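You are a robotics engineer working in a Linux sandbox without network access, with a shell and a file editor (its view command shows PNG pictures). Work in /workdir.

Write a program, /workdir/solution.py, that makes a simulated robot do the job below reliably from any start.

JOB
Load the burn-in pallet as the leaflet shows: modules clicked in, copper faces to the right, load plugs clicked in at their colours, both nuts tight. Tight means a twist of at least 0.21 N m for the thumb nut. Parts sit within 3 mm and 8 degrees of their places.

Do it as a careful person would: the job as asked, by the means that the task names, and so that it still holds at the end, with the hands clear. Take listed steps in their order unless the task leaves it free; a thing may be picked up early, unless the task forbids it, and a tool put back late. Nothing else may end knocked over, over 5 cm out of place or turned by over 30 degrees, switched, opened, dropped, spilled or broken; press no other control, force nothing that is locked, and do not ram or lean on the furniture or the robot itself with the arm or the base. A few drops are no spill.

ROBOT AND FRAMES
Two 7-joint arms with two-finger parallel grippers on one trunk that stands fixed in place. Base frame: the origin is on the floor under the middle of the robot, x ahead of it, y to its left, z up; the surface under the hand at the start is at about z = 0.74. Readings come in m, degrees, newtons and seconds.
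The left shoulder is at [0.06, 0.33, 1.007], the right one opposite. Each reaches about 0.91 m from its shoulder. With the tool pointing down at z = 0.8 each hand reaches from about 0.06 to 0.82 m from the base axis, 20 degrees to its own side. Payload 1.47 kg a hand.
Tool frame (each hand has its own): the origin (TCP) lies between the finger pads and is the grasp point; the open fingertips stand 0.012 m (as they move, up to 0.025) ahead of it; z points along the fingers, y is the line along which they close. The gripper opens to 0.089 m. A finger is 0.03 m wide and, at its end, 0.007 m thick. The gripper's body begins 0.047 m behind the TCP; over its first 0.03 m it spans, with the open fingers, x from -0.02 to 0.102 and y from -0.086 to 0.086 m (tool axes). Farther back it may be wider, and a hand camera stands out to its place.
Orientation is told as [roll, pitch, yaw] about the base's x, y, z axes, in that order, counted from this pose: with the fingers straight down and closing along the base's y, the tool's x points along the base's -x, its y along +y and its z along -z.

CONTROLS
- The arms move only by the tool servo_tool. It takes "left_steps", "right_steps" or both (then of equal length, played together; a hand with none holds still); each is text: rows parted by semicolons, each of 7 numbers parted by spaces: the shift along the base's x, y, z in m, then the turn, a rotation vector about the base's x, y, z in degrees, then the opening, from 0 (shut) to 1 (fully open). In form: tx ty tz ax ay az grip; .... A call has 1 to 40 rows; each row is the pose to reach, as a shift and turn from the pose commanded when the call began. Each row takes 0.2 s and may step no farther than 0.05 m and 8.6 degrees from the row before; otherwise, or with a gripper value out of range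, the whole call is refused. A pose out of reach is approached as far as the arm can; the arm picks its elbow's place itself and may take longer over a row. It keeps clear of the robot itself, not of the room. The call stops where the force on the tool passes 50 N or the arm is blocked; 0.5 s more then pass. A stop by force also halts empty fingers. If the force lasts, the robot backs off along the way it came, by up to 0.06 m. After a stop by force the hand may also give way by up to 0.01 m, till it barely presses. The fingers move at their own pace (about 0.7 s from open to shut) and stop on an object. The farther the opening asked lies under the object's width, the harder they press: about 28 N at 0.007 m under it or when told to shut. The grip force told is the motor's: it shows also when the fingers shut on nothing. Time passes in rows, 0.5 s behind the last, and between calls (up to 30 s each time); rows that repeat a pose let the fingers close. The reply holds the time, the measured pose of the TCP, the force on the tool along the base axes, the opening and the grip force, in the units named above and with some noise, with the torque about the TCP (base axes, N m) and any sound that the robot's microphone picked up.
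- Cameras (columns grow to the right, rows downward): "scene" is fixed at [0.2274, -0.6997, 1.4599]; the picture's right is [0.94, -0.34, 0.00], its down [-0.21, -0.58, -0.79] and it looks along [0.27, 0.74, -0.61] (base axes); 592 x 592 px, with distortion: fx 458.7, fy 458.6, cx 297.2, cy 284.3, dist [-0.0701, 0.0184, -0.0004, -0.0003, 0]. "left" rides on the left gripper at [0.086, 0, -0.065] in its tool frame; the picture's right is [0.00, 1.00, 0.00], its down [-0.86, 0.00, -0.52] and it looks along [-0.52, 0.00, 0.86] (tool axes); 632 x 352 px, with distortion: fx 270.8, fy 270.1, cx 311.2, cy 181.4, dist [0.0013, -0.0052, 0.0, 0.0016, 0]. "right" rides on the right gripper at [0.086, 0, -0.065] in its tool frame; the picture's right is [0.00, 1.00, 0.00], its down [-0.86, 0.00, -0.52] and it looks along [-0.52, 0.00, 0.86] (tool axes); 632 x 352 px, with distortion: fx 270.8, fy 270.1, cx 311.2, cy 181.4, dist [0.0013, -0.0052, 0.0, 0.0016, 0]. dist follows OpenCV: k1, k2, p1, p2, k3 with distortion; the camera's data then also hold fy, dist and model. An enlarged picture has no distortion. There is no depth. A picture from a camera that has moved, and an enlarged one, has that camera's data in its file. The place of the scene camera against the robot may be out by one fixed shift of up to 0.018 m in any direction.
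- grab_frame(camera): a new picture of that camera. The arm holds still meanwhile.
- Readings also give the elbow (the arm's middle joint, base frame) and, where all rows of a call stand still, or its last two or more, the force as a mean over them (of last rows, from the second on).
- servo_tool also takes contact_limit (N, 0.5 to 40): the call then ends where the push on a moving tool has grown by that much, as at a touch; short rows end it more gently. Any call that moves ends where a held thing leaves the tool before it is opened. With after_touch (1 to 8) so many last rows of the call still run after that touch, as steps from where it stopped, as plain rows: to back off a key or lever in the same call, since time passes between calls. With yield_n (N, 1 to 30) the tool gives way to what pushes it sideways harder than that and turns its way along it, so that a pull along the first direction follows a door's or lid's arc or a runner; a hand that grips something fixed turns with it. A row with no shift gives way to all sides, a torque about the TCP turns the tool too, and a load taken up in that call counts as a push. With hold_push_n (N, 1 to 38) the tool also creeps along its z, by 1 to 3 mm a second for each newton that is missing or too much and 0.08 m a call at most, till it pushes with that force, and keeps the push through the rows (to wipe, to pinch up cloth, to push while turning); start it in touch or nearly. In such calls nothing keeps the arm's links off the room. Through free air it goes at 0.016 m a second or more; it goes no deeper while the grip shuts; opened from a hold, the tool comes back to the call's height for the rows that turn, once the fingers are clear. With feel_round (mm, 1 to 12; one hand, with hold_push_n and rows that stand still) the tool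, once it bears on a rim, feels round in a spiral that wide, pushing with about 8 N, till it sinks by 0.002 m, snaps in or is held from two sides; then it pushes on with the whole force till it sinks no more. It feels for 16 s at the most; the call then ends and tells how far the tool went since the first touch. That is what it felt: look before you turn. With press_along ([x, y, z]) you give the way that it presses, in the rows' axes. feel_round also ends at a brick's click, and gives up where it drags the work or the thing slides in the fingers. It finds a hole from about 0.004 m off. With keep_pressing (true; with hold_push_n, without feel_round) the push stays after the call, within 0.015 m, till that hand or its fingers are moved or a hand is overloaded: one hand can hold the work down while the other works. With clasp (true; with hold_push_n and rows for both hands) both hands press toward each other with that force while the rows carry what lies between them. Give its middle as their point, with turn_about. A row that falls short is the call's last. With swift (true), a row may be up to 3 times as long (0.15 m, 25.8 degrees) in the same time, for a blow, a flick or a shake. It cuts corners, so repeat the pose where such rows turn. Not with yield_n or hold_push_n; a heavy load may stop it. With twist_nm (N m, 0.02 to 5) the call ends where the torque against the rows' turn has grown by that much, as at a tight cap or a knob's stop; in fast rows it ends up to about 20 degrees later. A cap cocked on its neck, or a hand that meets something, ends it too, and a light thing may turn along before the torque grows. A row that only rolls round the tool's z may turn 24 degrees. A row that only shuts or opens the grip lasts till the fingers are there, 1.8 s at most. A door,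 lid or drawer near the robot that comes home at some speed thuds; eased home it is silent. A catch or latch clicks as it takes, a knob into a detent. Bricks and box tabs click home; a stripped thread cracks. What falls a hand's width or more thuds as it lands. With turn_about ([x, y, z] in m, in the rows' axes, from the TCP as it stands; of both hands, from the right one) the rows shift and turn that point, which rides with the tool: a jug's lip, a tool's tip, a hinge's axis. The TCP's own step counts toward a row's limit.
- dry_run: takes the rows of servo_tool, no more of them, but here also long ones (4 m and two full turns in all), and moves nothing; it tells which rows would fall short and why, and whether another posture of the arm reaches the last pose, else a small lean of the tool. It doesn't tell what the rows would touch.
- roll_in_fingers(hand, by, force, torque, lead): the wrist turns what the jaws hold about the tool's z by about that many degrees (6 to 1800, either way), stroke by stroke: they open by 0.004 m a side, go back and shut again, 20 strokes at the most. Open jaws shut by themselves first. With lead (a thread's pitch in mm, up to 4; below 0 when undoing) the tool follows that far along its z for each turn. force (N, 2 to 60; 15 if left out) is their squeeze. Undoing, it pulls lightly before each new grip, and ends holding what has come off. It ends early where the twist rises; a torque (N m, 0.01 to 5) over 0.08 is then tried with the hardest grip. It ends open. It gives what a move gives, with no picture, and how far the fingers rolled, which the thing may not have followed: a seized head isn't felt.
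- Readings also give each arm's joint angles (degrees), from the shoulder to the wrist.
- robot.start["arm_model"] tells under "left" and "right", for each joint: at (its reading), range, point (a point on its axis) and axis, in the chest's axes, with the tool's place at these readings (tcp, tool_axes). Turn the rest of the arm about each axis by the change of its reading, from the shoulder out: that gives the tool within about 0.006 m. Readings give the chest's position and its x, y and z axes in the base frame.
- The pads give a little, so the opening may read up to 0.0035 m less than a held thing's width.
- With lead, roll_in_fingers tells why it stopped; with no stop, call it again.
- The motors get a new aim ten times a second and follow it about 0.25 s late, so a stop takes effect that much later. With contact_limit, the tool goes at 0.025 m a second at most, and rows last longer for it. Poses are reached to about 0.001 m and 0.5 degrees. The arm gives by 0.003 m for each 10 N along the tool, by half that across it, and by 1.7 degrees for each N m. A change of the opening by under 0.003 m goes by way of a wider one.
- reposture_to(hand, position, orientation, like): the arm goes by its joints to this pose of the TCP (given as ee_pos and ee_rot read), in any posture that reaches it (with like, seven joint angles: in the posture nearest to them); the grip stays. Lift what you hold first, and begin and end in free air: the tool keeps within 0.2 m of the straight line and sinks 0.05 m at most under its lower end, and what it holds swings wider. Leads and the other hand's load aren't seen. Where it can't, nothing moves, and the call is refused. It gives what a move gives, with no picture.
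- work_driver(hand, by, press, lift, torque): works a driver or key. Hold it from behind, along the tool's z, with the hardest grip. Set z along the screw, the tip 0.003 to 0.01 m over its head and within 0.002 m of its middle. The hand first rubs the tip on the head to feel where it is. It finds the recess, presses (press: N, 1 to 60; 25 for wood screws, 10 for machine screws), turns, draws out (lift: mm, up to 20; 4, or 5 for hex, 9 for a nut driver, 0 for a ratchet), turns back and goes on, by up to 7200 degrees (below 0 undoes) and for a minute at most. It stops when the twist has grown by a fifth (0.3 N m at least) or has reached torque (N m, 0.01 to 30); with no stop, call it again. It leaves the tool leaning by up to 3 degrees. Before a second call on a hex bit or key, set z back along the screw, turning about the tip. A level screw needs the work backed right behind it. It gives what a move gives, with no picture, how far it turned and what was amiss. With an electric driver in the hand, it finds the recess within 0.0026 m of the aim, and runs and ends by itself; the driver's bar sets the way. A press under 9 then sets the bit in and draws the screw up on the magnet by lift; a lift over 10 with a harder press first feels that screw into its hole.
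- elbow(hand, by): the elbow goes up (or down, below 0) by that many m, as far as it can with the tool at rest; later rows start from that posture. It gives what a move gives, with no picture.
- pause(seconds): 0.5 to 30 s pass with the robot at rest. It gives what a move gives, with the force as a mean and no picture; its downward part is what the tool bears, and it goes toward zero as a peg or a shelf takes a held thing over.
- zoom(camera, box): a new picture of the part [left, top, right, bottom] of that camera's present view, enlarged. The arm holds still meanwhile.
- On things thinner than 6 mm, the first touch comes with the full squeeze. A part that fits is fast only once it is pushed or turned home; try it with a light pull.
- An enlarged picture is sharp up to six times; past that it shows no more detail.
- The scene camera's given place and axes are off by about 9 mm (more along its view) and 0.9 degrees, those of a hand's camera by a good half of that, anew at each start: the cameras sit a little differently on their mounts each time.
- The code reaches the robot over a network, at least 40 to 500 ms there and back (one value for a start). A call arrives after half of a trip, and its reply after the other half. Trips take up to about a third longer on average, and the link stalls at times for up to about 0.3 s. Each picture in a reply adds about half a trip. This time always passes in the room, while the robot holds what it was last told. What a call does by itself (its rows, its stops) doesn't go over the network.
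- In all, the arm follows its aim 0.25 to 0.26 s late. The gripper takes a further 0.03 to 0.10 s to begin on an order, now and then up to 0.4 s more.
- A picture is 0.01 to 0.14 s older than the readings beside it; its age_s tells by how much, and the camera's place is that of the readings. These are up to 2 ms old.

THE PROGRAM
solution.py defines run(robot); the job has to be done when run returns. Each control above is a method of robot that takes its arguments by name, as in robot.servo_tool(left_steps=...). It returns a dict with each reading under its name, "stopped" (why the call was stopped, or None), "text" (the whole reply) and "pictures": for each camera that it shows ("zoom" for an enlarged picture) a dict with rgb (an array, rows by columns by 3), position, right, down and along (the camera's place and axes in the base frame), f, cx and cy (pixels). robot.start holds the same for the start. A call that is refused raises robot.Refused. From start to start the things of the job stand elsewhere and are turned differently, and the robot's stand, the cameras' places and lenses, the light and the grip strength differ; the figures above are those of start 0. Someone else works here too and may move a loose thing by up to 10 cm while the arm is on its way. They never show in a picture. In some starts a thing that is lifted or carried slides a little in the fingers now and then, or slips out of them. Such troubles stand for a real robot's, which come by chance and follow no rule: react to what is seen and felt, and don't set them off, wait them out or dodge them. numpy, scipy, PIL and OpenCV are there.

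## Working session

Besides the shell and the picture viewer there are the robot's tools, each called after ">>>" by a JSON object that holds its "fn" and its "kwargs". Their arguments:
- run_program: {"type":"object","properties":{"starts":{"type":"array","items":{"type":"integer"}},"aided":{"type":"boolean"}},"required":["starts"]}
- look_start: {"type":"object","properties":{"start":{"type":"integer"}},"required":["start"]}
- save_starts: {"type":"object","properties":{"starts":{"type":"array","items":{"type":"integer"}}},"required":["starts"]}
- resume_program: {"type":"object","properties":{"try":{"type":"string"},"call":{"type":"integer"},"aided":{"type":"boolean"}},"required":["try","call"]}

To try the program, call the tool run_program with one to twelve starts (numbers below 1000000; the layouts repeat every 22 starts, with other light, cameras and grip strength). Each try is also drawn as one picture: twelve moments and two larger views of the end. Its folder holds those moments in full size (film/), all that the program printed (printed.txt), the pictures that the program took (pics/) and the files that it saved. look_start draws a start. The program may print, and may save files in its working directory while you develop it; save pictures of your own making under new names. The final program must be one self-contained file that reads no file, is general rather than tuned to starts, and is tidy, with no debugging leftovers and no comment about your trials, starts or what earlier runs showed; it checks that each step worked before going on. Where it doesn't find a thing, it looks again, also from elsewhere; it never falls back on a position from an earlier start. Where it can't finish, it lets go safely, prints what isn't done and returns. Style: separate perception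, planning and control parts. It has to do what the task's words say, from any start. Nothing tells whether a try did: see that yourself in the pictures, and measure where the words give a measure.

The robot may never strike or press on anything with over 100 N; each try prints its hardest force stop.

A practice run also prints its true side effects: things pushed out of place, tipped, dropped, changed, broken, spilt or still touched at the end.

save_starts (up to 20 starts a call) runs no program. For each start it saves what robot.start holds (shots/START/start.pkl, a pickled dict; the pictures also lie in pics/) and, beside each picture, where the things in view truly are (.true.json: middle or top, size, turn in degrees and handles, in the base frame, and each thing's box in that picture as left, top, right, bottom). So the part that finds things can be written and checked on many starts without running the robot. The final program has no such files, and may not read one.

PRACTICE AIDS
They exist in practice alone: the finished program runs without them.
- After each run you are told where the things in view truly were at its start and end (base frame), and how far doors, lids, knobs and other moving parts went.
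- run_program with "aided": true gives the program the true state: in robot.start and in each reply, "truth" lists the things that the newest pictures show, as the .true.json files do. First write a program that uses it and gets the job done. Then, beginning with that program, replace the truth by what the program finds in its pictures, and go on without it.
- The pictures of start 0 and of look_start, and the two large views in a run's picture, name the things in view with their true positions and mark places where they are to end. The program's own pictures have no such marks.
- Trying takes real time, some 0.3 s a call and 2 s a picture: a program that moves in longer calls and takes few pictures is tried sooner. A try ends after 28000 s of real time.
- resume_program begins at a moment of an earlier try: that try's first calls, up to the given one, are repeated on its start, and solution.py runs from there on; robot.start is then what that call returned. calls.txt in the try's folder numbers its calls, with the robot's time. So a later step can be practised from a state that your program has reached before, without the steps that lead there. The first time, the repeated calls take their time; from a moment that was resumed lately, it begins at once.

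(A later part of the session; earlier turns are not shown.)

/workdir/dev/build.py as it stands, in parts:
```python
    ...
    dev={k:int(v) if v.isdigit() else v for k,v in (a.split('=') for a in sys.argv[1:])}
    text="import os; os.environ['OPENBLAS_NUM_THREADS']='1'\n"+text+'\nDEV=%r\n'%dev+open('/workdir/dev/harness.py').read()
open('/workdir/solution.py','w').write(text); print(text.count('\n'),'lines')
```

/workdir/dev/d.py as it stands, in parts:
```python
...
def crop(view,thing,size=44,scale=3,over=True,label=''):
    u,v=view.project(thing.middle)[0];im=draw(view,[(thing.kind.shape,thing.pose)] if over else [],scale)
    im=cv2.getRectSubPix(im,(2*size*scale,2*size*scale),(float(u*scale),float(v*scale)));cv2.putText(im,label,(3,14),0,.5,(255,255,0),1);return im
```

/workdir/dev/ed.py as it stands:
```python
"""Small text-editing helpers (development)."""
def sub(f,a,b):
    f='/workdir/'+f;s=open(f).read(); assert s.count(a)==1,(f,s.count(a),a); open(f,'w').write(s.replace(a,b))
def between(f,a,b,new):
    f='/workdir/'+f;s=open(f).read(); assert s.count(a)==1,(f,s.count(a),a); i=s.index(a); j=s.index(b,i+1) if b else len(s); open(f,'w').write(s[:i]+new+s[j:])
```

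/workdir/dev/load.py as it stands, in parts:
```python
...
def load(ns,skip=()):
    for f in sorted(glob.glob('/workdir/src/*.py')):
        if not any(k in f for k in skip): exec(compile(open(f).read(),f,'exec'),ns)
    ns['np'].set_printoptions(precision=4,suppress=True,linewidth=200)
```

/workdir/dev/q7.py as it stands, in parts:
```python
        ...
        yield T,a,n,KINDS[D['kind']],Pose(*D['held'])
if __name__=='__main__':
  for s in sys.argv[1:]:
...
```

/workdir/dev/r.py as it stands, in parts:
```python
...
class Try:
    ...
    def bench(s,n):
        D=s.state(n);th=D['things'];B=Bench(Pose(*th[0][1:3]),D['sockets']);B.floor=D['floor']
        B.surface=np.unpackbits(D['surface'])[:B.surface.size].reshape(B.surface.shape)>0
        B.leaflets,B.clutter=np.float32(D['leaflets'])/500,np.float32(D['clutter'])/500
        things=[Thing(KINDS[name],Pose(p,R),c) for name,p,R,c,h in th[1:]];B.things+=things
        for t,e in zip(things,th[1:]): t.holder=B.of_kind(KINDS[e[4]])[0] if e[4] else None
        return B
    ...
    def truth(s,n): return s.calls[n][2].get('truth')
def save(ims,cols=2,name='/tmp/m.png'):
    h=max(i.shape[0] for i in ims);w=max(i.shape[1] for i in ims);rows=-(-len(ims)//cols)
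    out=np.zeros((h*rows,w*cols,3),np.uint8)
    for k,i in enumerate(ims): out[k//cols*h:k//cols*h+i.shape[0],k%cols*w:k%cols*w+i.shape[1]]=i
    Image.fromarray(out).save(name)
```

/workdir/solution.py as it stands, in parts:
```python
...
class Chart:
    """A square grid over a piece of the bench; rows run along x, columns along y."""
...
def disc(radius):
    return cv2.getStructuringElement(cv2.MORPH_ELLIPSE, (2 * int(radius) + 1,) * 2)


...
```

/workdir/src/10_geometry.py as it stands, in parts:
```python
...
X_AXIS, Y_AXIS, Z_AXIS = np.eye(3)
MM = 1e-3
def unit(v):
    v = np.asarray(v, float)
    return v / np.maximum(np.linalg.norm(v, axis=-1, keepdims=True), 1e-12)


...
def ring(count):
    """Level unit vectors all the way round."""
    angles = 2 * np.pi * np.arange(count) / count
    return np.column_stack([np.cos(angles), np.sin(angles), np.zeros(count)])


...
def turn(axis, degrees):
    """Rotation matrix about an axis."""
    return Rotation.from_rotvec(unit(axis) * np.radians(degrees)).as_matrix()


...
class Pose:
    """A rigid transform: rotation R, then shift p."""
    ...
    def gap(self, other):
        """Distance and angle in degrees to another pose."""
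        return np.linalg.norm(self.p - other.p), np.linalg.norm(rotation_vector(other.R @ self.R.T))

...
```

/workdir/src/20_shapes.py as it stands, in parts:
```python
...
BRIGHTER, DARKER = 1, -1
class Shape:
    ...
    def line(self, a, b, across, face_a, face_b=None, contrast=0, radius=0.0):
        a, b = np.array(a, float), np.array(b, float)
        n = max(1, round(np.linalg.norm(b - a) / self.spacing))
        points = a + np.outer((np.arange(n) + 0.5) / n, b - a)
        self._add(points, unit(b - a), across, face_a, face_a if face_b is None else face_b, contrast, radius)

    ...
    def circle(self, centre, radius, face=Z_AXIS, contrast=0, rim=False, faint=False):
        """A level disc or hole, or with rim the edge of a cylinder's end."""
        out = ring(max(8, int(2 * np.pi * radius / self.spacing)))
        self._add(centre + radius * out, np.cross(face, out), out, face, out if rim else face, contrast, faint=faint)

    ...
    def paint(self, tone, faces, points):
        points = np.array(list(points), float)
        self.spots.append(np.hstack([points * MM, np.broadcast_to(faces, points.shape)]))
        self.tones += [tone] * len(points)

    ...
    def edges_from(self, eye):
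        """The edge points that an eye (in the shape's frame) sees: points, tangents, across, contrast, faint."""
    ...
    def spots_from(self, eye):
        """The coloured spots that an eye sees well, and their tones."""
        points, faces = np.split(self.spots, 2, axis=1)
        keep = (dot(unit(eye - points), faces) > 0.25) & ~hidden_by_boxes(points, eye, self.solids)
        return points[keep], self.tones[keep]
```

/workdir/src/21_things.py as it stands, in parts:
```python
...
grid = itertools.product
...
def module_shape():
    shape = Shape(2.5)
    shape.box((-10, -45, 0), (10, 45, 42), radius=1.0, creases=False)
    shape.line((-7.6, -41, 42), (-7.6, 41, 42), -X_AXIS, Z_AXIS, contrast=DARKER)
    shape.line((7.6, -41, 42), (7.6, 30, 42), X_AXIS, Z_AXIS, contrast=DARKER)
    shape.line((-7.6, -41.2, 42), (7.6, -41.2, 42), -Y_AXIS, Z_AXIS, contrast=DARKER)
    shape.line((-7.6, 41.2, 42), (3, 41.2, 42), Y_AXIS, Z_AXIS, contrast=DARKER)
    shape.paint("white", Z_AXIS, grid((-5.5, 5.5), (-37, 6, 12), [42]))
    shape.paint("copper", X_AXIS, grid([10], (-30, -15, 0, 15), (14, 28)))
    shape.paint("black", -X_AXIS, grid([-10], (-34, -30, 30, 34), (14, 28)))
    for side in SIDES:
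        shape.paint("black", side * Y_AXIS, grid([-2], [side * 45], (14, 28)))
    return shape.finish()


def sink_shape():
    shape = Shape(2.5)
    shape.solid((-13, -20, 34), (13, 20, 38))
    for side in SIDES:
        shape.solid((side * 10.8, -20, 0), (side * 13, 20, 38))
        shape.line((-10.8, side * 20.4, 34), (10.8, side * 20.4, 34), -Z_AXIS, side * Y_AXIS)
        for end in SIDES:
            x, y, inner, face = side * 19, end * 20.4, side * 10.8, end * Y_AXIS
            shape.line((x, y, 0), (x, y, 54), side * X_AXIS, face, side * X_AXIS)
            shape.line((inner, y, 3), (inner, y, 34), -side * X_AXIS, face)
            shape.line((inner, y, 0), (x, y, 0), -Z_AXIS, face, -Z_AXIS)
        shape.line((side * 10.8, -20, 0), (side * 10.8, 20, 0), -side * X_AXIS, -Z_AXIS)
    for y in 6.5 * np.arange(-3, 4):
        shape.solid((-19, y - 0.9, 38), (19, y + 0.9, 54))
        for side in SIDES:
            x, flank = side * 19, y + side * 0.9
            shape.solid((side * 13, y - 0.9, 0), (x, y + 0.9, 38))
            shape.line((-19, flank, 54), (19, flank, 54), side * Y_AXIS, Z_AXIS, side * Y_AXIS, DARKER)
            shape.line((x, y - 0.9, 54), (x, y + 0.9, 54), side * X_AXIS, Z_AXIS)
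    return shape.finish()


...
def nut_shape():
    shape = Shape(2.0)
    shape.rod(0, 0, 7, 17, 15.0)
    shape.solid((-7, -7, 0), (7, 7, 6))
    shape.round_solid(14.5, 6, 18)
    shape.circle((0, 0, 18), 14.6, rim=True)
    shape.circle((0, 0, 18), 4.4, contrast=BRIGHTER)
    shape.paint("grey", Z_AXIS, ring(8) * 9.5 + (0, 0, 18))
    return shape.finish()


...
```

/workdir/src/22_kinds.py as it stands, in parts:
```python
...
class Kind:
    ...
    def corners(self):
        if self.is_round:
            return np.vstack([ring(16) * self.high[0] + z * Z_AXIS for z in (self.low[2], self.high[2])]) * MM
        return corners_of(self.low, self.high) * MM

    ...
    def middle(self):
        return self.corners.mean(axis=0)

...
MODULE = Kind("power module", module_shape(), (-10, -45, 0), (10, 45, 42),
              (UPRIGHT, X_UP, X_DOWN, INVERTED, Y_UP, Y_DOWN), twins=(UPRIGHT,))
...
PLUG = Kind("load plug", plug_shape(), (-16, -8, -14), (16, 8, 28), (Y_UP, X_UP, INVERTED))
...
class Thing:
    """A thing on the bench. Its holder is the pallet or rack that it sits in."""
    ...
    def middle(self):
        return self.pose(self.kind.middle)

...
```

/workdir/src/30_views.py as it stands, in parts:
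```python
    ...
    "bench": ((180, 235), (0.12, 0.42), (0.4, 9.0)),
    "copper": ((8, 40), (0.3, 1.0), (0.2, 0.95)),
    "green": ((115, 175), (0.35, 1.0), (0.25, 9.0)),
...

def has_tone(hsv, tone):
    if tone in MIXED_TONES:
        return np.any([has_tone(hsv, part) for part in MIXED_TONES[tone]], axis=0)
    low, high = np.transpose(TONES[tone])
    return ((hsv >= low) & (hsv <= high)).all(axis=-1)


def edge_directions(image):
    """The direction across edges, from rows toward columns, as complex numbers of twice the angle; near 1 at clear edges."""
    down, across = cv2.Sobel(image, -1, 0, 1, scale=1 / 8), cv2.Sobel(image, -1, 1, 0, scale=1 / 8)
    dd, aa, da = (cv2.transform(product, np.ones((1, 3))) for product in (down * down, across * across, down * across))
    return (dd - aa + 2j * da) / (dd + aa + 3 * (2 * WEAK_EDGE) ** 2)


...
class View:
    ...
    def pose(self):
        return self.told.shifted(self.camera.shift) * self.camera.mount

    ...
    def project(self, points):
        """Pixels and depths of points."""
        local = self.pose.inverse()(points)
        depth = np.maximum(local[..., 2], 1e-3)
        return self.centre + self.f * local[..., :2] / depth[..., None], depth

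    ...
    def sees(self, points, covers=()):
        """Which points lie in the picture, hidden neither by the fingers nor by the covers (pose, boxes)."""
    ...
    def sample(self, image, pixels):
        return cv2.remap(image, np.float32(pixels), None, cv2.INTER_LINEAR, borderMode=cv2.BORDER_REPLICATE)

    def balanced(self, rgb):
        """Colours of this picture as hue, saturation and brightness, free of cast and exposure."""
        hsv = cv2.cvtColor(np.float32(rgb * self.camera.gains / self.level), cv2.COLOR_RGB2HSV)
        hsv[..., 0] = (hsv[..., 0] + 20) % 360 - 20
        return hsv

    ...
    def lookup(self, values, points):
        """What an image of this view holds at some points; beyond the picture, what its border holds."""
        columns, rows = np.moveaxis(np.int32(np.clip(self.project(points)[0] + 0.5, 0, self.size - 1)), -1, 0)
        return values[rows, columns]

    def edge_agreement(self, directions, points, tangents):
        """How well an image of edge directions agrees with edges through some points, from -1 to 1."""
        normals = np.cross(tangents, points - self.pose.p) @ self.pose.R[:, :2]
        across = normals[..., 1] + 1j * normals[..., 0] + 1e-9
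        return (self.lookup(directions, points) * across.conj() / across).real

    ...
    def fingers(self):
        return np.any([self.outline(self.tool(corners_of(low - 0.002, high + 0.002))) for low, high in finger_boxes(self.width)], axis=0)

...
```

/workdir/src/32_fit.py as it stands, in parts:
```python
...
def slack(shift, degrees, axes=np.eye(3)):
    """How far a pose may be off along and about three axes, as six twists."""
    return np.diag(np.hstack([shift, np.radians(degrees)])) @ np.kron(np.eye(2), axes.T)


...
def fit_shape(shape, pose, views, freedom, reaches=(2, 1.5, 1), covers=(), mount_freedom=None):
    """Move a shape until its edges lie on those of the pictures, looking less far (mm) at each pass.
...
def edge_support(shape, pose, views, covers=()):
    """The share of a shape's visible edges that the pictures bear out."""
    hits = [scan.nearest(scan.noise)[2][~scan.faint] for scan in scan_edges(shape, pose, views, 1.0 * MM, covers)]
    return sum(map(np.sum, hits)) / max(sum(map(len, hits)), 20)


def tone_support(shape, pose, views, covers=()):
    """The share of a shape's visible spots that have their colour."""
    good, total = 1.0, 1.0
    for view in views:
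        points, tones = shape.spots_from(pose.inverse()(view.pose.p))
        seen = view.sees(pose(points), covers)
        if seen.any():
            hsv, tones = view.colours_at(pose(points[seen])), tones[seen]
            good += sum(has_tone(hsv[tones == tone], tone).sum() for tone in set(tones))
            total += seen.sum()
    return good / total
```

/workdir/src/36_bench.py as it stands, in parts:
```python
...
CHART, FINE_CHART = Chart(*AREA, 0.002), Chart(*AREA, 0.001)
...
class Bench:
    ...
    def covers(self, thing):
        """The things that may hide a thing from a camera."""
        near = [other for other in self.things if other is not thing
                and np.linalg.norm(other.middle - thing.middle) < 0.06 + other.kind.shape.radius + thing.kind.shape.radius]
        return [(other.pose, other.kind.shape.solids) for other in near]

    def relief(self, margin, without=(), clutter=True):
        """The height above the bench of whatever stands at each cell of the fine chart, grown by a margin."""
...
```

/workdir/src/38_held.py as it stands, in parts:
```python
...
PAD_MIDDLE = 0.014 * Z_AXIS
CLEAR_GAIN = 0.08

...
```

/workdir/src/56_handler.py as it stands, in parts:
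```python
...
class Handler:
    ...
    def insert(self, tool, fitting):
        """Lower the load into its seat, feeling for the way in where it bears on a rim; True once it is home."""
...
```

```bash
cd /workdir && cp -r src old/src_pre_hunt && cat > src/35_hunt.py <<'E'
# =============================================================================
# Perception: finding a part that has landed in any pose
# =============================================================================

SIGHTS = unit([point for point in grid(range(-4, 5), repeat=3) if np.abs(point).max() == 4])
QUARTER_TURNS = Rotation.create_group("O").as_matrix()
FIRST_TRIALS = 24000
# The blur of the pictures (px), the poses kept, the changes tried on each, and their size (mm).
HUNT_ROUNDS = ((4, 300, 16, 6), (4, 200, 16, 5), (4, 150, 20, 4), (3, 120, 24, 4), (3, 100, 24, 3),
               (2, 60, 32, 2.5), (2, 50, 32, 2), (1, 30, 40, 1.5), (1, 24, 40, 1))


def thinned(values, count):
    return values[np.linspace(0, len(values) - 1, count).astype(int)]


@lru_cache
def aspects_of(kind):
    """What shows of a part along each line of sight: edge points, tangents, spots (about its middle) and their tones."""
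    aspects = []
    for eye in kind.middle + SIGHTS * (0.2 + 2 * kind.shape.radius):
        points, tangents, _, _, faint = kind.shape.edges_from(eye)
        spots, tones = kind.shape.spots_from(eye)
        if not len(spots):
            spots, tones = kind.middle[None], kind.shape.tones[:1]
        aspects.append((thinned(points[~faint] - kind.middle, 40), thinned(tangents[~faint], 40), thinned(spots - kind.middle, 12),
                        np.searchsorted(np.unique(kind.shape.tones), thinned(tones, 12))))
    return [np.array(column) for column in zip(*aspects)]


class Hunt:
    """Tries a great many poses of a part on some views, and improves the best of them round by round.

    The part has to lie between two reliefs: clear of the lower one, and in touch with the upper one.
    Poses are kept as arrays of rotations and middles.
    """

    def __init__(self, kind, colour, views, lower, upper, floor):
        self.kind, self.views, self.reliefs, self.floor = kind, views, (lower, upper), floor
        self.random = np.random.default_rng(0)
        tones = [own_tone(tone, colour) for tone in np.unique(kind.shape.tones)]
        self.shown = [np.pad(~view.fingers[2:-2, 2:-2], 2) for view in views]
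        self.tints = [np.dstack([has_tone(hsv, tone) for tone in tones]) for hsv in (view.hsv for view in views)]
        self.directions = [edge_directions(view.smooth) * shown for view, shown in zip(views, self.shown)]

    def tinted_points(self, chart):
        """Points over a chart, clear of the known things, that have the part's colours from all sides."""
        places = chart.points().reshape(-1, 2)
        points = np.vstack([np.insert(places, 2, self.floor + height, axis=1) for height in np.arange(0.005, 0.13, 0.006)])
        lower, upper = (FINE_CHART.lookup(relief, points) + self.floor for relief in self.reliefs)
        points = points[(points[:, 2] > lower + 0.002) & (points[:, 2] < upper + 0.05)]
        votes = sum(view.lookup(np.where(tints.any(axis=2), 1, -2) * shown, points)
                    for view, tints, shown in zip(self.views, self.tints, self.shown))
        return points[votes >= 2]

    def scores(self, R, middles, blur):
        """How well the views, blurred, bear out each pose."""
        total, turned = 0.0, R.transpose(0, 2, 1)
        for view, directions, tints, shown in zip(self.views, self.directions, self.tints, self.shown):
            sights = (np.einsum("kij,ki->kj", R, view.pose.p - middles) @ SIGHTS.T).argmax(axis=1)
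            points, tangents, spots, tones = (column[sights] for column in aspects_of(self.kind))
            edges = view.edge_agreement(ndimage.gaussian_filter(directions, blur), points @ turned + middles[:, None], tangents @ turned)
            tints = ndimage.gaussian_filter(np.where(shown[..., None], tints, 0.5), (blur / 2, blur / 2, 0))
            tinted = np.take_along_axis(view.lookup(tints, spots @ turned + middles[:, None]), tones[..., None], axis=2)
            total += (1 + blur / 2) * edges.mean(axis=1) + tinted.mean(axis=(1, 2))
        return total

    def grounded(self, R, middles):
        """The middles of poses, raised or lowered until the part lies between the reliefs."""
        points = (thinned(self.kind.shape.edges[:, :3], 40) - self.kind.middle) @ R.transpose(0, 2, 1) + middles[:, None]
        least, most = ((FINE_CHART.lookup(relief, points) + self.floor - points[..., 2]).max(axis=1) for relief in self.reliefs)
        return middles + np.clip(0.0, least - MM, most + MM)[:, None] * Z_AXIS

    def changed(self, R, middles, size):
        """Each pose after a random change: a shift, and a turn about the vertical, any turn, or a quarter turn."""
        count, radii = len(R), np.linalg.norm(np.cross(self.kind.corners[:, None] - self.kind.middle, np.eye(3)), axis=2).max(axis=0)
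        turns = self.random.normal(size=(count, 3)) * size / radii
        way = self.random.random(count)[:, None]
        turns = np.where(way < 0.35, R[:, 2] * self.random.normal(size=(count, 1)) * size / radii.max(), turns)
        quarters = np.where(way[..., None] > 0.85, self.random.choice(QUARTER_TURNS, count), np.eye(3))
        R = R @ Rotation.from_rotvec(turns).as_matrix() @ quarters
        return R, self.grounded(R, middles + self.random.normal(size=(count, 3)) * size * 0.7)

    def best(self, scores, middles, count):
        """The best poses, with room left for those at other places."""
        order = np.argsort(-scores)
        places = np.unique(np.round(middles[order, :2] / 0.04), axis=0, return_inverse=True)[1].ravel()
        ranks = np.zeros(len(order))
        for place in range(places.max() + 1):
            ranks[places == place] = np.arange((places == place).sum())
        return order[ranks < count / 4][:count]

    def likely_poses(self, chart):
        seeds = self.tinted_points(chart)
        if not len(seeds):
            return []
        yaws = Rotation.from_rotvec(np.outer(self.random.uniform(0, 2 * np.pi, FIRST_TRIALS // 2), Z_AXIS)).as_matrix()
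        R = np.vstack([yaws @ self.random.choice(self.kind.rests, len(yaws)), Rotation.random(len(yaws), self.random).as_matrix()])
        middles = self.grounded(R, self.random.choice(seeds, len(R)) + self.random.normal(size=(len(R), 3)) * 0.003)
        scores = self.scores(R, middles, HUNT_ROUNDS[0][0])
        for blur, count, changes, size in HUNT_ROUNDS:
            kept = self.best(scores, middles, count)
            trials = self.changed(np.repeat(R[kept], changes, axis=0), np.repeat(middles[kept], changes, axis=0), size * MM)
            trials[0][::changes], trials[1][::changes] = R[kept], middles[kept]
            scores = self.scores(*trials, blur)
            kept = scores.reshape(-1, changes).argmax(axis=1) + np.arange(0, len(scores), changes)
            R, middles, scores = trials[0][kept], trials[1][kept], scores[kept]
        return [Pose(middles[k] - R[k] @ self.kind.middle, R[k]) for k in self.best(scores, middles, 16)]


def fit_freely(kind, pose, views, covers):
    """The nearby pose, turned and shifted in any way, that best fits the pictures."""
    spin = 0 if kind.is_round else 4
    return fit_shape(kind.shape, pose, views, slack((0.003,) * 3, (4, 4, spin), pose.R), (3, 2, 1.5, 1, 1), covers)
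E
python3 - <<'E'
import sys; sys.path.insert(0,'/workdir/dev')
from ed import *
sub('src/30_views.py','"copper": ((8, 40), (0.3, 1.0), (0.2, 0.95)),','"copper": ((8, 40), (0.3, 1.0), (0.2, 2.2)),')
sub('src/30_views.py','''def has_tone(hsv, tone):''','''def own_tone(tone, colour):
    """The tone of a spot on a part, where the colour of a plug may be known."""
    return tone if tone != "plug" or not colour else "grey" if colour == "white" else colour


def has_tone(hsv, tone):''')
sub('src/30_views.py','''        hsv = cv2.cvtColor(np.float32(rgb * self.camera.gains / self.level), cv2.COLOR_RGB2HSV)
''','''        gains = self.camera.gains
        hsv = cv2.cvtColor(np.float32(np.minimum(rgb * gains, 255 * gains.min()) / self.level), cv2.COLOR_RGB2HSV)
''')
sub('src/32_fit.py','def tone_support(shape, pose, views, covers=()):','def tone_support(shape, pose, views, covers=(), colour=""):')
sub('src/32_fit.py','has_tone(hsv[tones == tone], tone).sum()','has_tone(hsv[tones == tone], own_tone(tone, colour)).sum()')
sub('src/38_held.py','CLEAR_GAIN = 0.08','CLEAR_GAIN = 0.12')
E
cd dev; cat > u5.py <<'E'
from r import *
T=Try('017_start4')
ims=[]
P=np.array([.49,.293,.77])
V=[(k,T.view(k)) for k in T.calls if T.calls[k][0]=='zoom' and k>70]
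V=[(k,v) for k,v in V if v.sees(P[None])[0]]
V.sort(key=lambda kv:np.linalg.norm(kv[1].pose.p-P))
print([k for k,v in V])
for k,v in V[:12]:
    ims.append(crop(v,Thing(PLUG,Pose(P)),size=66,scale=3,over=False,label=str(k)))
save(ims,4)
print([t for t in T.truth(81) if 'module' in t['name']])
E
python3 u5.py
```

```text
[151, 148, 100, 74, 662, 743, 343, 240, 542, 394, 346, 539, 391, 237, 740, 659, 81, 397, 545, 349, 243, 746, 665, 136, 139, 71, 145, 792, 450, 300, 708, 591, 92, 790, 298, 448, 97, 589, 706, 290, 782, 698, 581, 440, 292, 583, 700, 784, 442]
[{'name': 'power module', 'centre': [0.422, 0.271, 0.761], 'size': [0.02, 0.09, 0.042], 'yaw': -123.0, 'tilt': 0, 'foot_top_z': [0.74, 0.782]}, {'name': 'power module', 'centre': [0.427, 0.391, 0.761], 'size': [0.02, 0.09, 0.042], 'yaw': 110.0, 'tilt': 0, 'foot_top_z': [0.74, 0.782]}, {'name': 'power module', 'centre': [0.49, 0.293, 0.757], 'size': [0.02, 0.09, 0.042], 'yaw': 93.0, 'tilt': 67, 'foot_top_z': [0.74, 0.775]}, {'name': 'power module', 'centre': [0.71, 0.286, 0.761], 'size': [0.02, 0.09, 0.042], 'yaw': -6.0, 'tilt': 0, 'foot_top_z': [0.74, 0.782]}, {'name': 'power module', 'centre': [0.607, -0.001, 0.779], 'size': [0.02, 0.09, 0.042], 'yaw': -92.0, 'tilt': 0, 'foot_top_z': [0.758, 0.8]}]
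```

View /tmp/m.png

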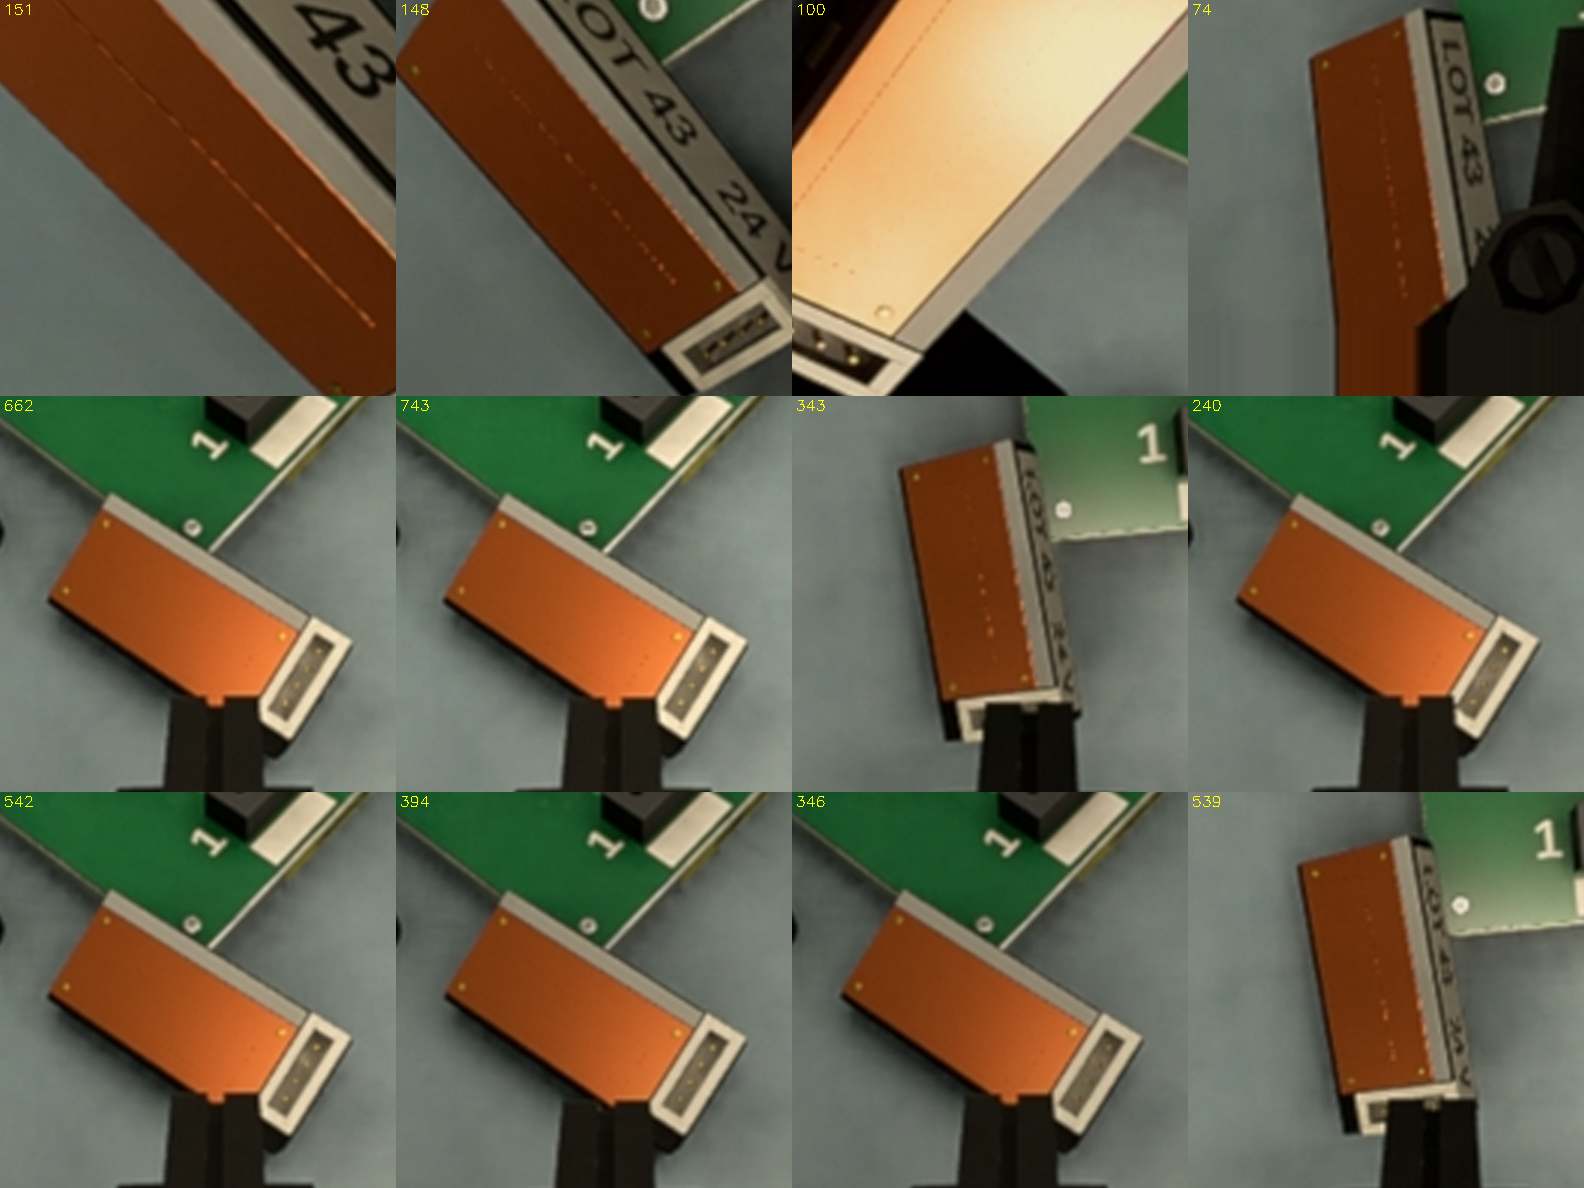

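```bash
cd /workdir && python3 - <<'E'
import sys; sys.path.insert(0,'/workdir/dev')
from ed import *
sub('src/21_things.py','''    shape.paint("black", -X_AXIS, grid([-10], (-34, -30, 30, 34), (14, 28)))
''','''    shape.paint("black", -X_AXIS, grid([-10], (-34, -30, 30, 34), (14, 28)))
    shape.paint("black", -Z_AXIS, grid((-5.5, 3), (-37, 0, 37), [0]))
''')
sub('src/21_things.py','''            shape.line((inner, y, 0), (x, y, 0), -Z_AXIS, face, -Z_AXIS)
''','''            shape.line((inner, y, 0), (x, y, 0), -Z_AXIS, face, -Z_AXIS)
            shape.paint("metal", face, grid([side * 15], [y], (8, 26, 44)))
            shape.paint("metal", side * X_AXIS, grid([x], [end * 9.75], (8, 26, 44)))
            shape.paint("metal", Z_AXIS, [(side * 10, end * 9.75, 54)])
            shape.paint("metal", -Z_AXIS, [(side * 12, end * 9.75, 0)])
''')
sub('src/21_things.py','''    shape.paint("grey", Z_AXIS, ring(8) * 9.5 + (0, 0, 18))
''','''    shape.circle((0, 0, 6), 14.6, -Z_AXIS, rim=True, faint=True)
    shape.paint("grey", Z_AXIS, ring(8) * 9.5 + (0, 0, 18))
''')
E
cd dev; cat > h1.py <<'E'
from r import *
def hunt(B,kind,colour,V,point,reach=.17):
    t0=time.time()
    low=cv2.erode(B.relief(0.,clutter=False),disc(3));up=B.relief(.004)
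    H=Hunt(kind,colour,V,low,up,B.floor)
    ch=Chart(point[:2]-reach,point[:2]+reach,.004)
    n=len(H.tinted_points(ch))
    P=H.likely_poses(ch);t1=time.time();out=[]
    for p in P:
        t=Thing(kind,p,colour);c=B.covers(t);t.pose=fit_freely(kind,p,V,c)
        e,o=edge_support(kind.shape,t.pose,V,c),tone_support(kind.shape,t.pose,V,c,colour);out.append((e*o,e,o,t))
    print(kind.name,colour,'seeds',n,'t %.1f %.1f'%(t1-t0,time.time()-t1),' | '.join('%.2f*%.2f %s'%(e,o,np.int32(t.middle*1e3)) for m,e,o,t in sorted(out,key=lambda e:-e[0])[:5]))
    return sorted(out,key=lambda e:-e[0])
if __name__=='__main__':
    T=Try('017_start4');ims=[]
    for n,ks,kind,colour,pt in ((81,(74,),None,'',0),(204,(237,240,243),MODULE,'',(.49,.29)),(133,(136,139,145),MODULE,'',(.5,.3)),(204,(281,284,286),PLUG,'orange',(.72,-.29))):
        if not kind: continue
        B=T.bench(n);V=[T.view(k) for k in ks]
        out=hunt(B,kind,colour,V,np.array(pt))
        ims+=[crop(v,out[0][3],size=66,scale=3,label='%.2f'%out[0][0]) for v in V]
        print(out[0][3].pose.R)
    save(ims,3)
E
python3 h1.py
```

```text
power module  seeds 3627 t 4.5 0.8 0.45*1.00 [491 296 751] | 0.49*0.90 [510 295 751] | 0.49*0.90 [510 295 751] | 0.49*0.90 [509 295 751] | 0.48*0.90 [509 295 751]
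[[ 0.0224 -0.9918  0.126 ]
 [-0.0296 -0.1266 -0.9915]
 [ 0.9993  0.0185 -0.0322]]
power module  seeds 3409 t 4.2 1.0 0.53*0.98 [488 301 758] | 0.48*0.91 [491 296 752] | 0.45*0.94 [491 296 752] | 0.46*0.91 [491 296 752] | 0.45*0.91 [491 297 752]
[[ 0.0403 -0.9961  0.0779]
 [ 0.2903 -0.0629 -0.9549]
 [ 0.9561  0.0611  0.2867]]
load plug orange seeds 1166 t 4.7 0.8 0.88*1.00 [ 722 -293  765] | 0.88*1.00 [ 722 -292  765] | 0.88*1.00 [ 722 -293  765] | 0.80*1.00 [ 721 -292  765] | 0.48*1.00 [ 723 -301  770]
[[-0.0195 -0.999   0.0403]
 [ 0.9998 -0.019   0.0104]
 [-0.0096  0.0405  0.9991]]
```

View /tmp/m.png

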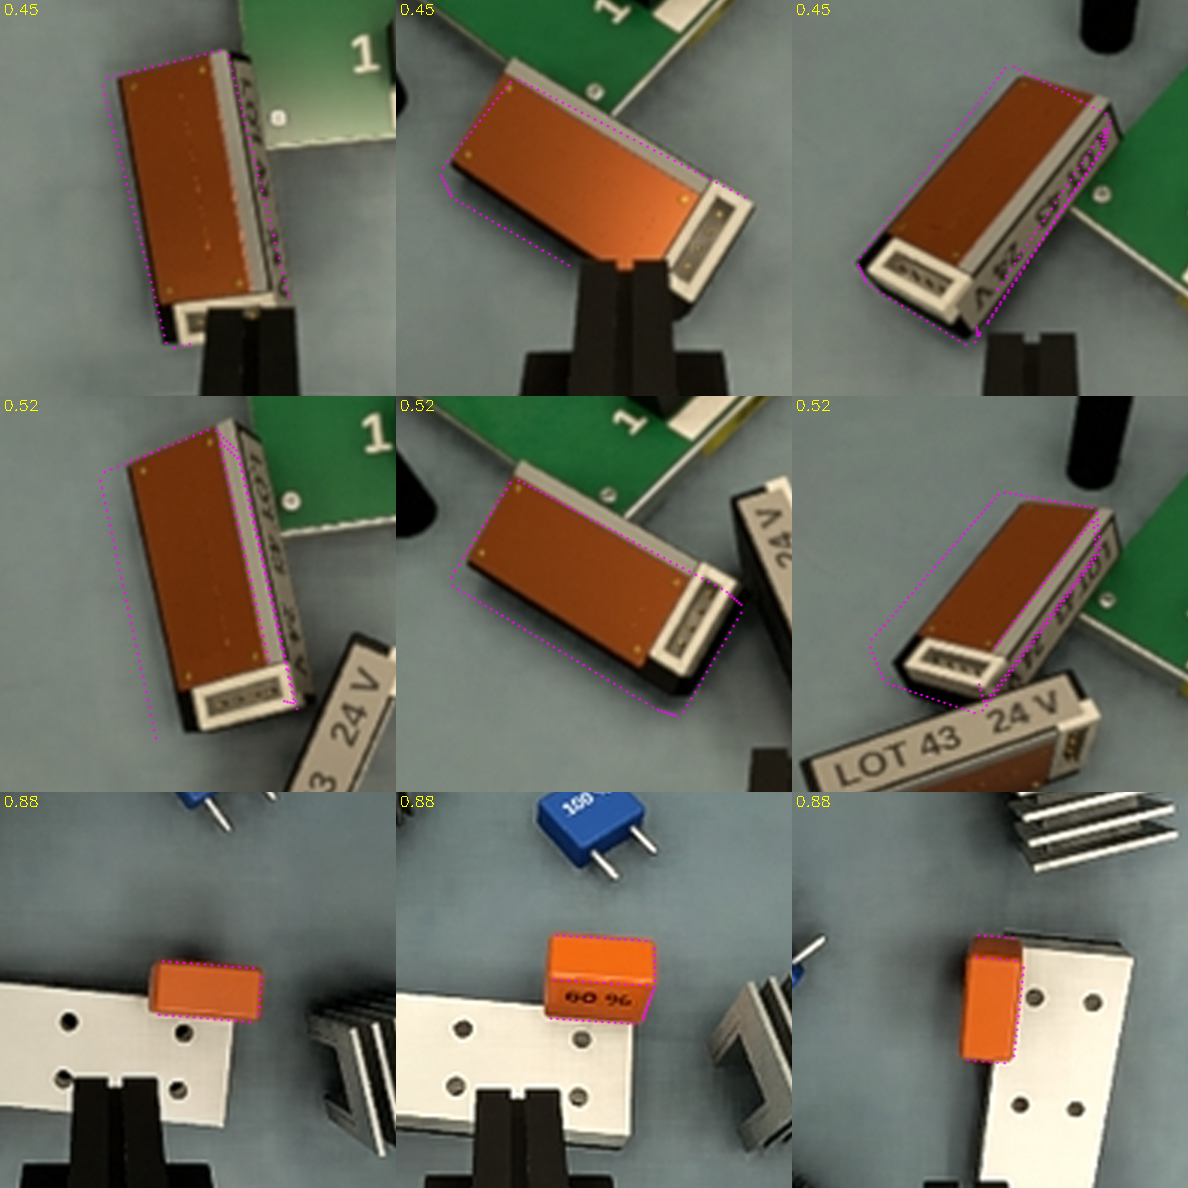

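```bash
cd /workdir/dev; cat > h2.py <<'E'
from r import *
T=Try('017_start4');B=T.bench(204)
V=[T.view(k) for k in (237,240,243,136,139,145,148,100,74)]
R0=np.array([[0,-1,0],[0,0,-1],[1,0,0.]])
best=[]
for yaw in (0,3,6):
  for t in (20,23,26):
    R=turn(Z_AXIS,yaw)@R0@turn(Y_AXIS,t)
    p=Pose(np.array([.49,.293,.7565])-R@MODULE.middle,R)
    q=fit_shape(MODULE.shape,p,V,slack((.001,)*3,(1,1,1)),(1.5,1,1))
    best.append((edge_support(MODULE.shape,q,V),yaw,t,q))
best.sort(key=lambda e:-e[0]);print([(round(e[0],2),e[1],e[2]) for e in best]);q=best[0][3]
print(q(MODULE.middle),q.R,np.degrees(np.arccos(q.R[2,2])))
pickle.dump((q.p,q.R),open('/tmp/modpose.pkl','wb'))
ims=[crop(v,Thing(MODULE,q),size=66,scale=3) for v in V[:6]]
def face(v,q,x=10,S=6):
    ys,zs=np.meshgrid(np.arange(-50,50,1/S),np.arange(47,-5,-1/S))
    P=q(np.dstack([0*ys+x,ys,zs])*MM);im=v.sample(v.rgb,v.project(P)[0]).copy()
    for y in range(-45,46,5): cv2.line(im,(int((y+50)*S),0),(int((y+50)*S),8+8*(y%15==0)),(255,255,0))
    for z in range(0,46,5): cv2.line(im,(0,int((47-z)*S)),(8+8*(z%10==0),int((47-z)*S)),(255,255,0))
    return im
save(ims,3,'/tmp/m2.png')
save([face(v,q) for v in V],3)
E
python3 h2.py
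```

```text
[(np.float64(0.69), 0, 23), (np.float64(0.69), 6, 23), (np.float64(0.69), 3, 23), (np.float64(0.69), 3, 20), (np.float64(0.69), 6, 20), (np.float64(0.69), 6, 26), (np.float64(0.69), 0, 20), (np.float64(0.69), 0, 26), (np.float64(0.69), 3, 26)]
[0.4903 0.2937 0.7569] [[-0.0185 -0.9986  0.0495]
 [ 0.3927 -0.0528 -0.9181]
 [ 0.9195  0.0025  0.3931]] 66.85009135623665
```

View /tmp/m.png

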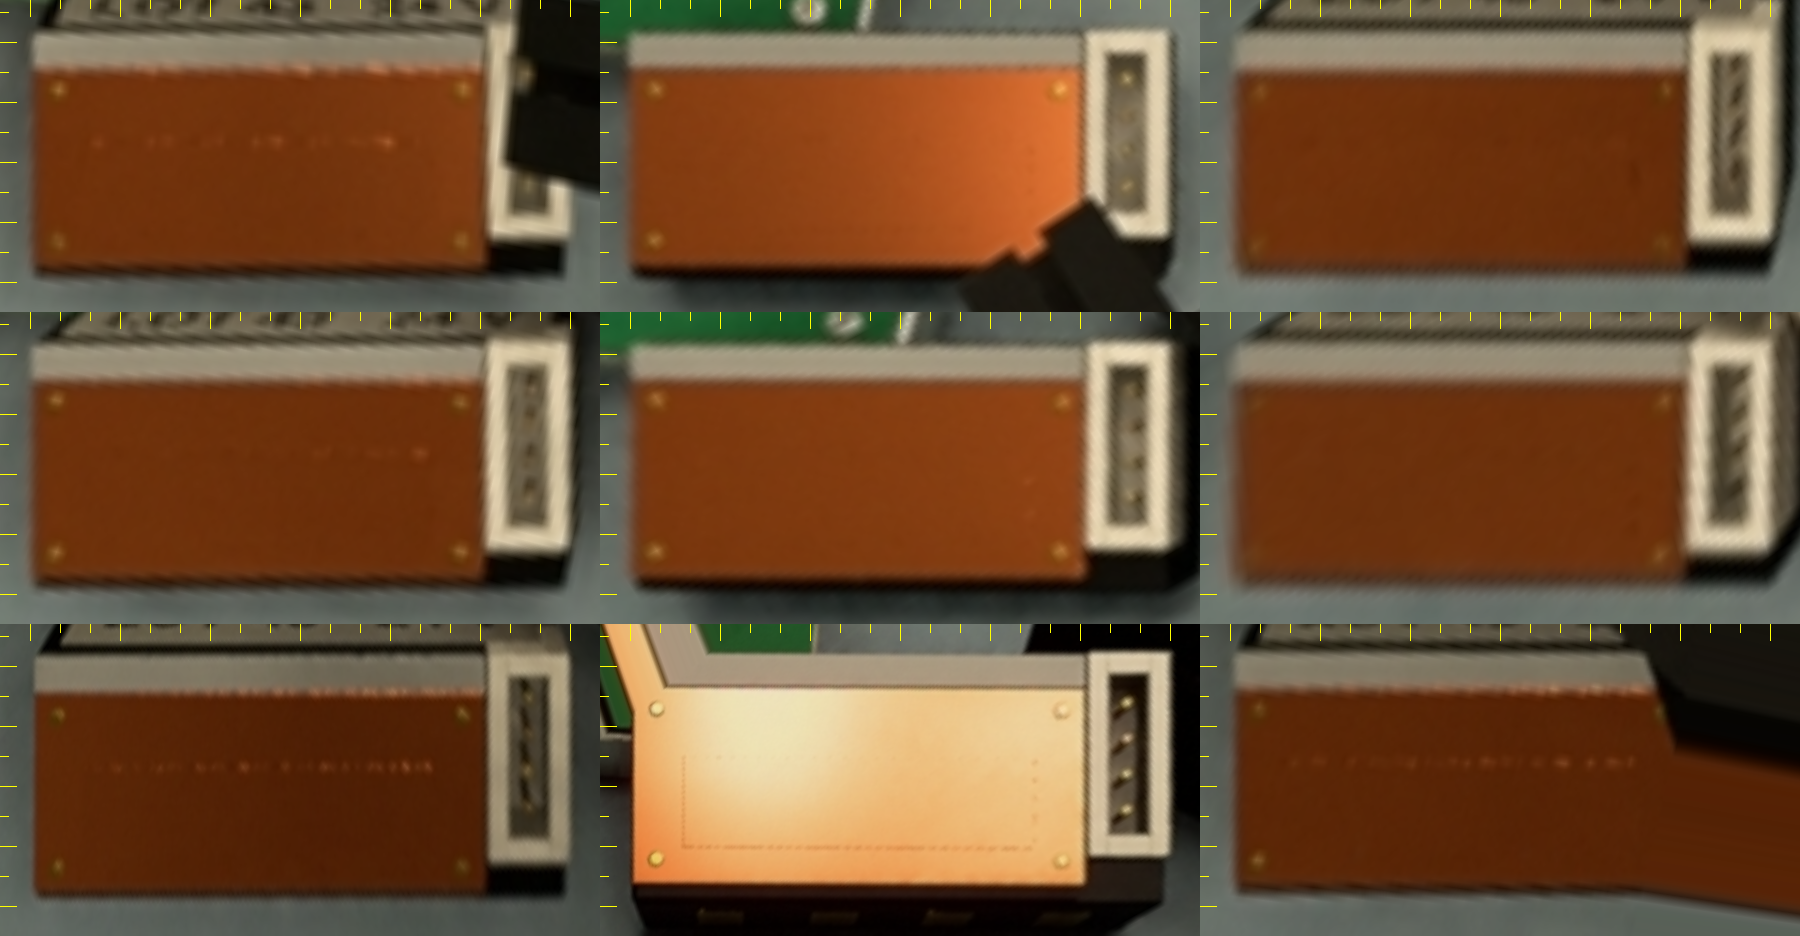

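View /tmp/m2.png

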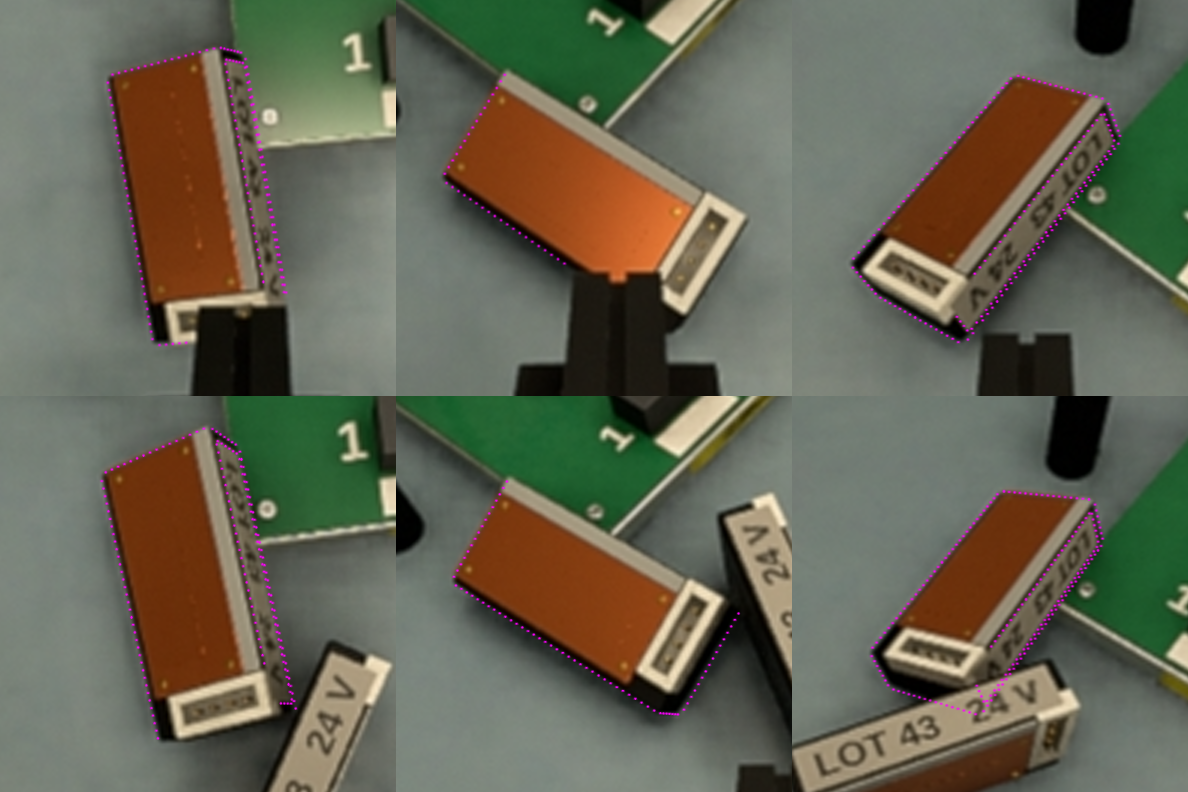

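```bash
cd /workdir && python3 - <<'E'
import sys; sys.path.insert(0,'/workdir/dev')
from ed import *
sub('src/21_things.py','''    shape.paint("white", Z_AXIS, grid((-5.5, 5.5), (-37, 6, 12), [42]))
''','''    shape.line((10, -44, 36), (10, 30, 36), Z_AXIS, X_AXIS)
    shape.line((10, 31, 8), (10, 31, 35), Y_AXIS, X_AXIS, contrast=BRIGHTER)
    shape.line((10, 32, 7), (10, 44, 7), -Z_AXIS, X_AXIS, contrast=DARKER)
    shape.line((10, 41.5, 12), (10, 41.5, 38), Y_AXIS, X_AXIS, contrast=BRIGHTER)
    shape.paint("white", Z_AXIS, grid((-5.5, 5.5), (-37, 6, 12), [42]))
''')
E
cd dev; cat > h3.py <<'E'
from h1 import *
T=Try('017_start4');q=Pose(*pickle.load(open('/tmp/modpose.pkl','rb')))
for n,ks in ((204,(237,240,243)),(133,(136,139,145))):
    B=T.bench(n);V=[T.view(k) for k in ks]
    out=hunt(B,MODULE,'',V,np.array((.49,.29)))
    H=Hunt(MODULE,'',V,cv2.erode(B.relief(0.,clutter=False),disc(3)),B.relief(.004),B.floor)
    P=[q]+[o[3].pose for o in out[:5]]
    R=np.array([p.R for p in P]);M=np.array([p(MODULE.middle) for p in P])
    print('gap',[np.round(q.gap(p),3) for p in P[1:3]],'grounded',(H.grounded(R,M)-M)[:,2],edge_support(MODULE.shape,q,V),tone_support(MODULE.shape,q,V))
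    for b in (4,3,2,1): print(b,H.scores(R,M,b))
E
python3 h3.py
```

```text
power module  seeds 3627 t 6.4 1.1 0.60*0.97 [490 295 753] | 0.51*0.90 [488 299 764] | 0.50*0.87 [490 295 757] | 0.48*0.90 [489 300 763] | 0.47*0.93 [491 297 757]
gap [array([ 0.008, 27.861]), array([ 0.02 , 29.532])] grounded [0. 0. 0. 0. 0. 0.] 0.7443968722074582 0.8648648648648649
4 [4.5415 4.8242 4.7075 5.0287 4.8599 5.3787]
3 [4.5034 4.7424 4.5886 4.8863 4.6624 5.1948]
2 [4.5004 4.6149 4.4863 4.6856 4.46   4.9402]
1 [4.4749 4.3848 4.3821 4.3609 4.2443 4.6331]
power module  seeds 3666 t 8.7 1.1 0.61*0.91 [491 294 751] | 0.59*0.91 [491 294 752] | 0.51*0.94 [490 295 755] | 0.50*0.94 [490 296 755] | 0.48*0.90 [488 299 763]
gap [array([ 0.003, 20.051]), array([ 0.002, 11.574])] grounded [0.     0.0075 0.0029 0.     0.     0.    ] 0.7909248300248141 0.9024390243902439
4 [5.1834 5.1052 5.2907 5.5413 5.4786 5.4041]
3 [5.1302 5.0201 5.1867 5.3713 5.2903 5.2532]
2 [5.1108 4.8793 5.0461 5.1538 5.058  5.0783]
1 [5.0827 4.5843 4.853  4.9032 4.8057 4.8316]
```

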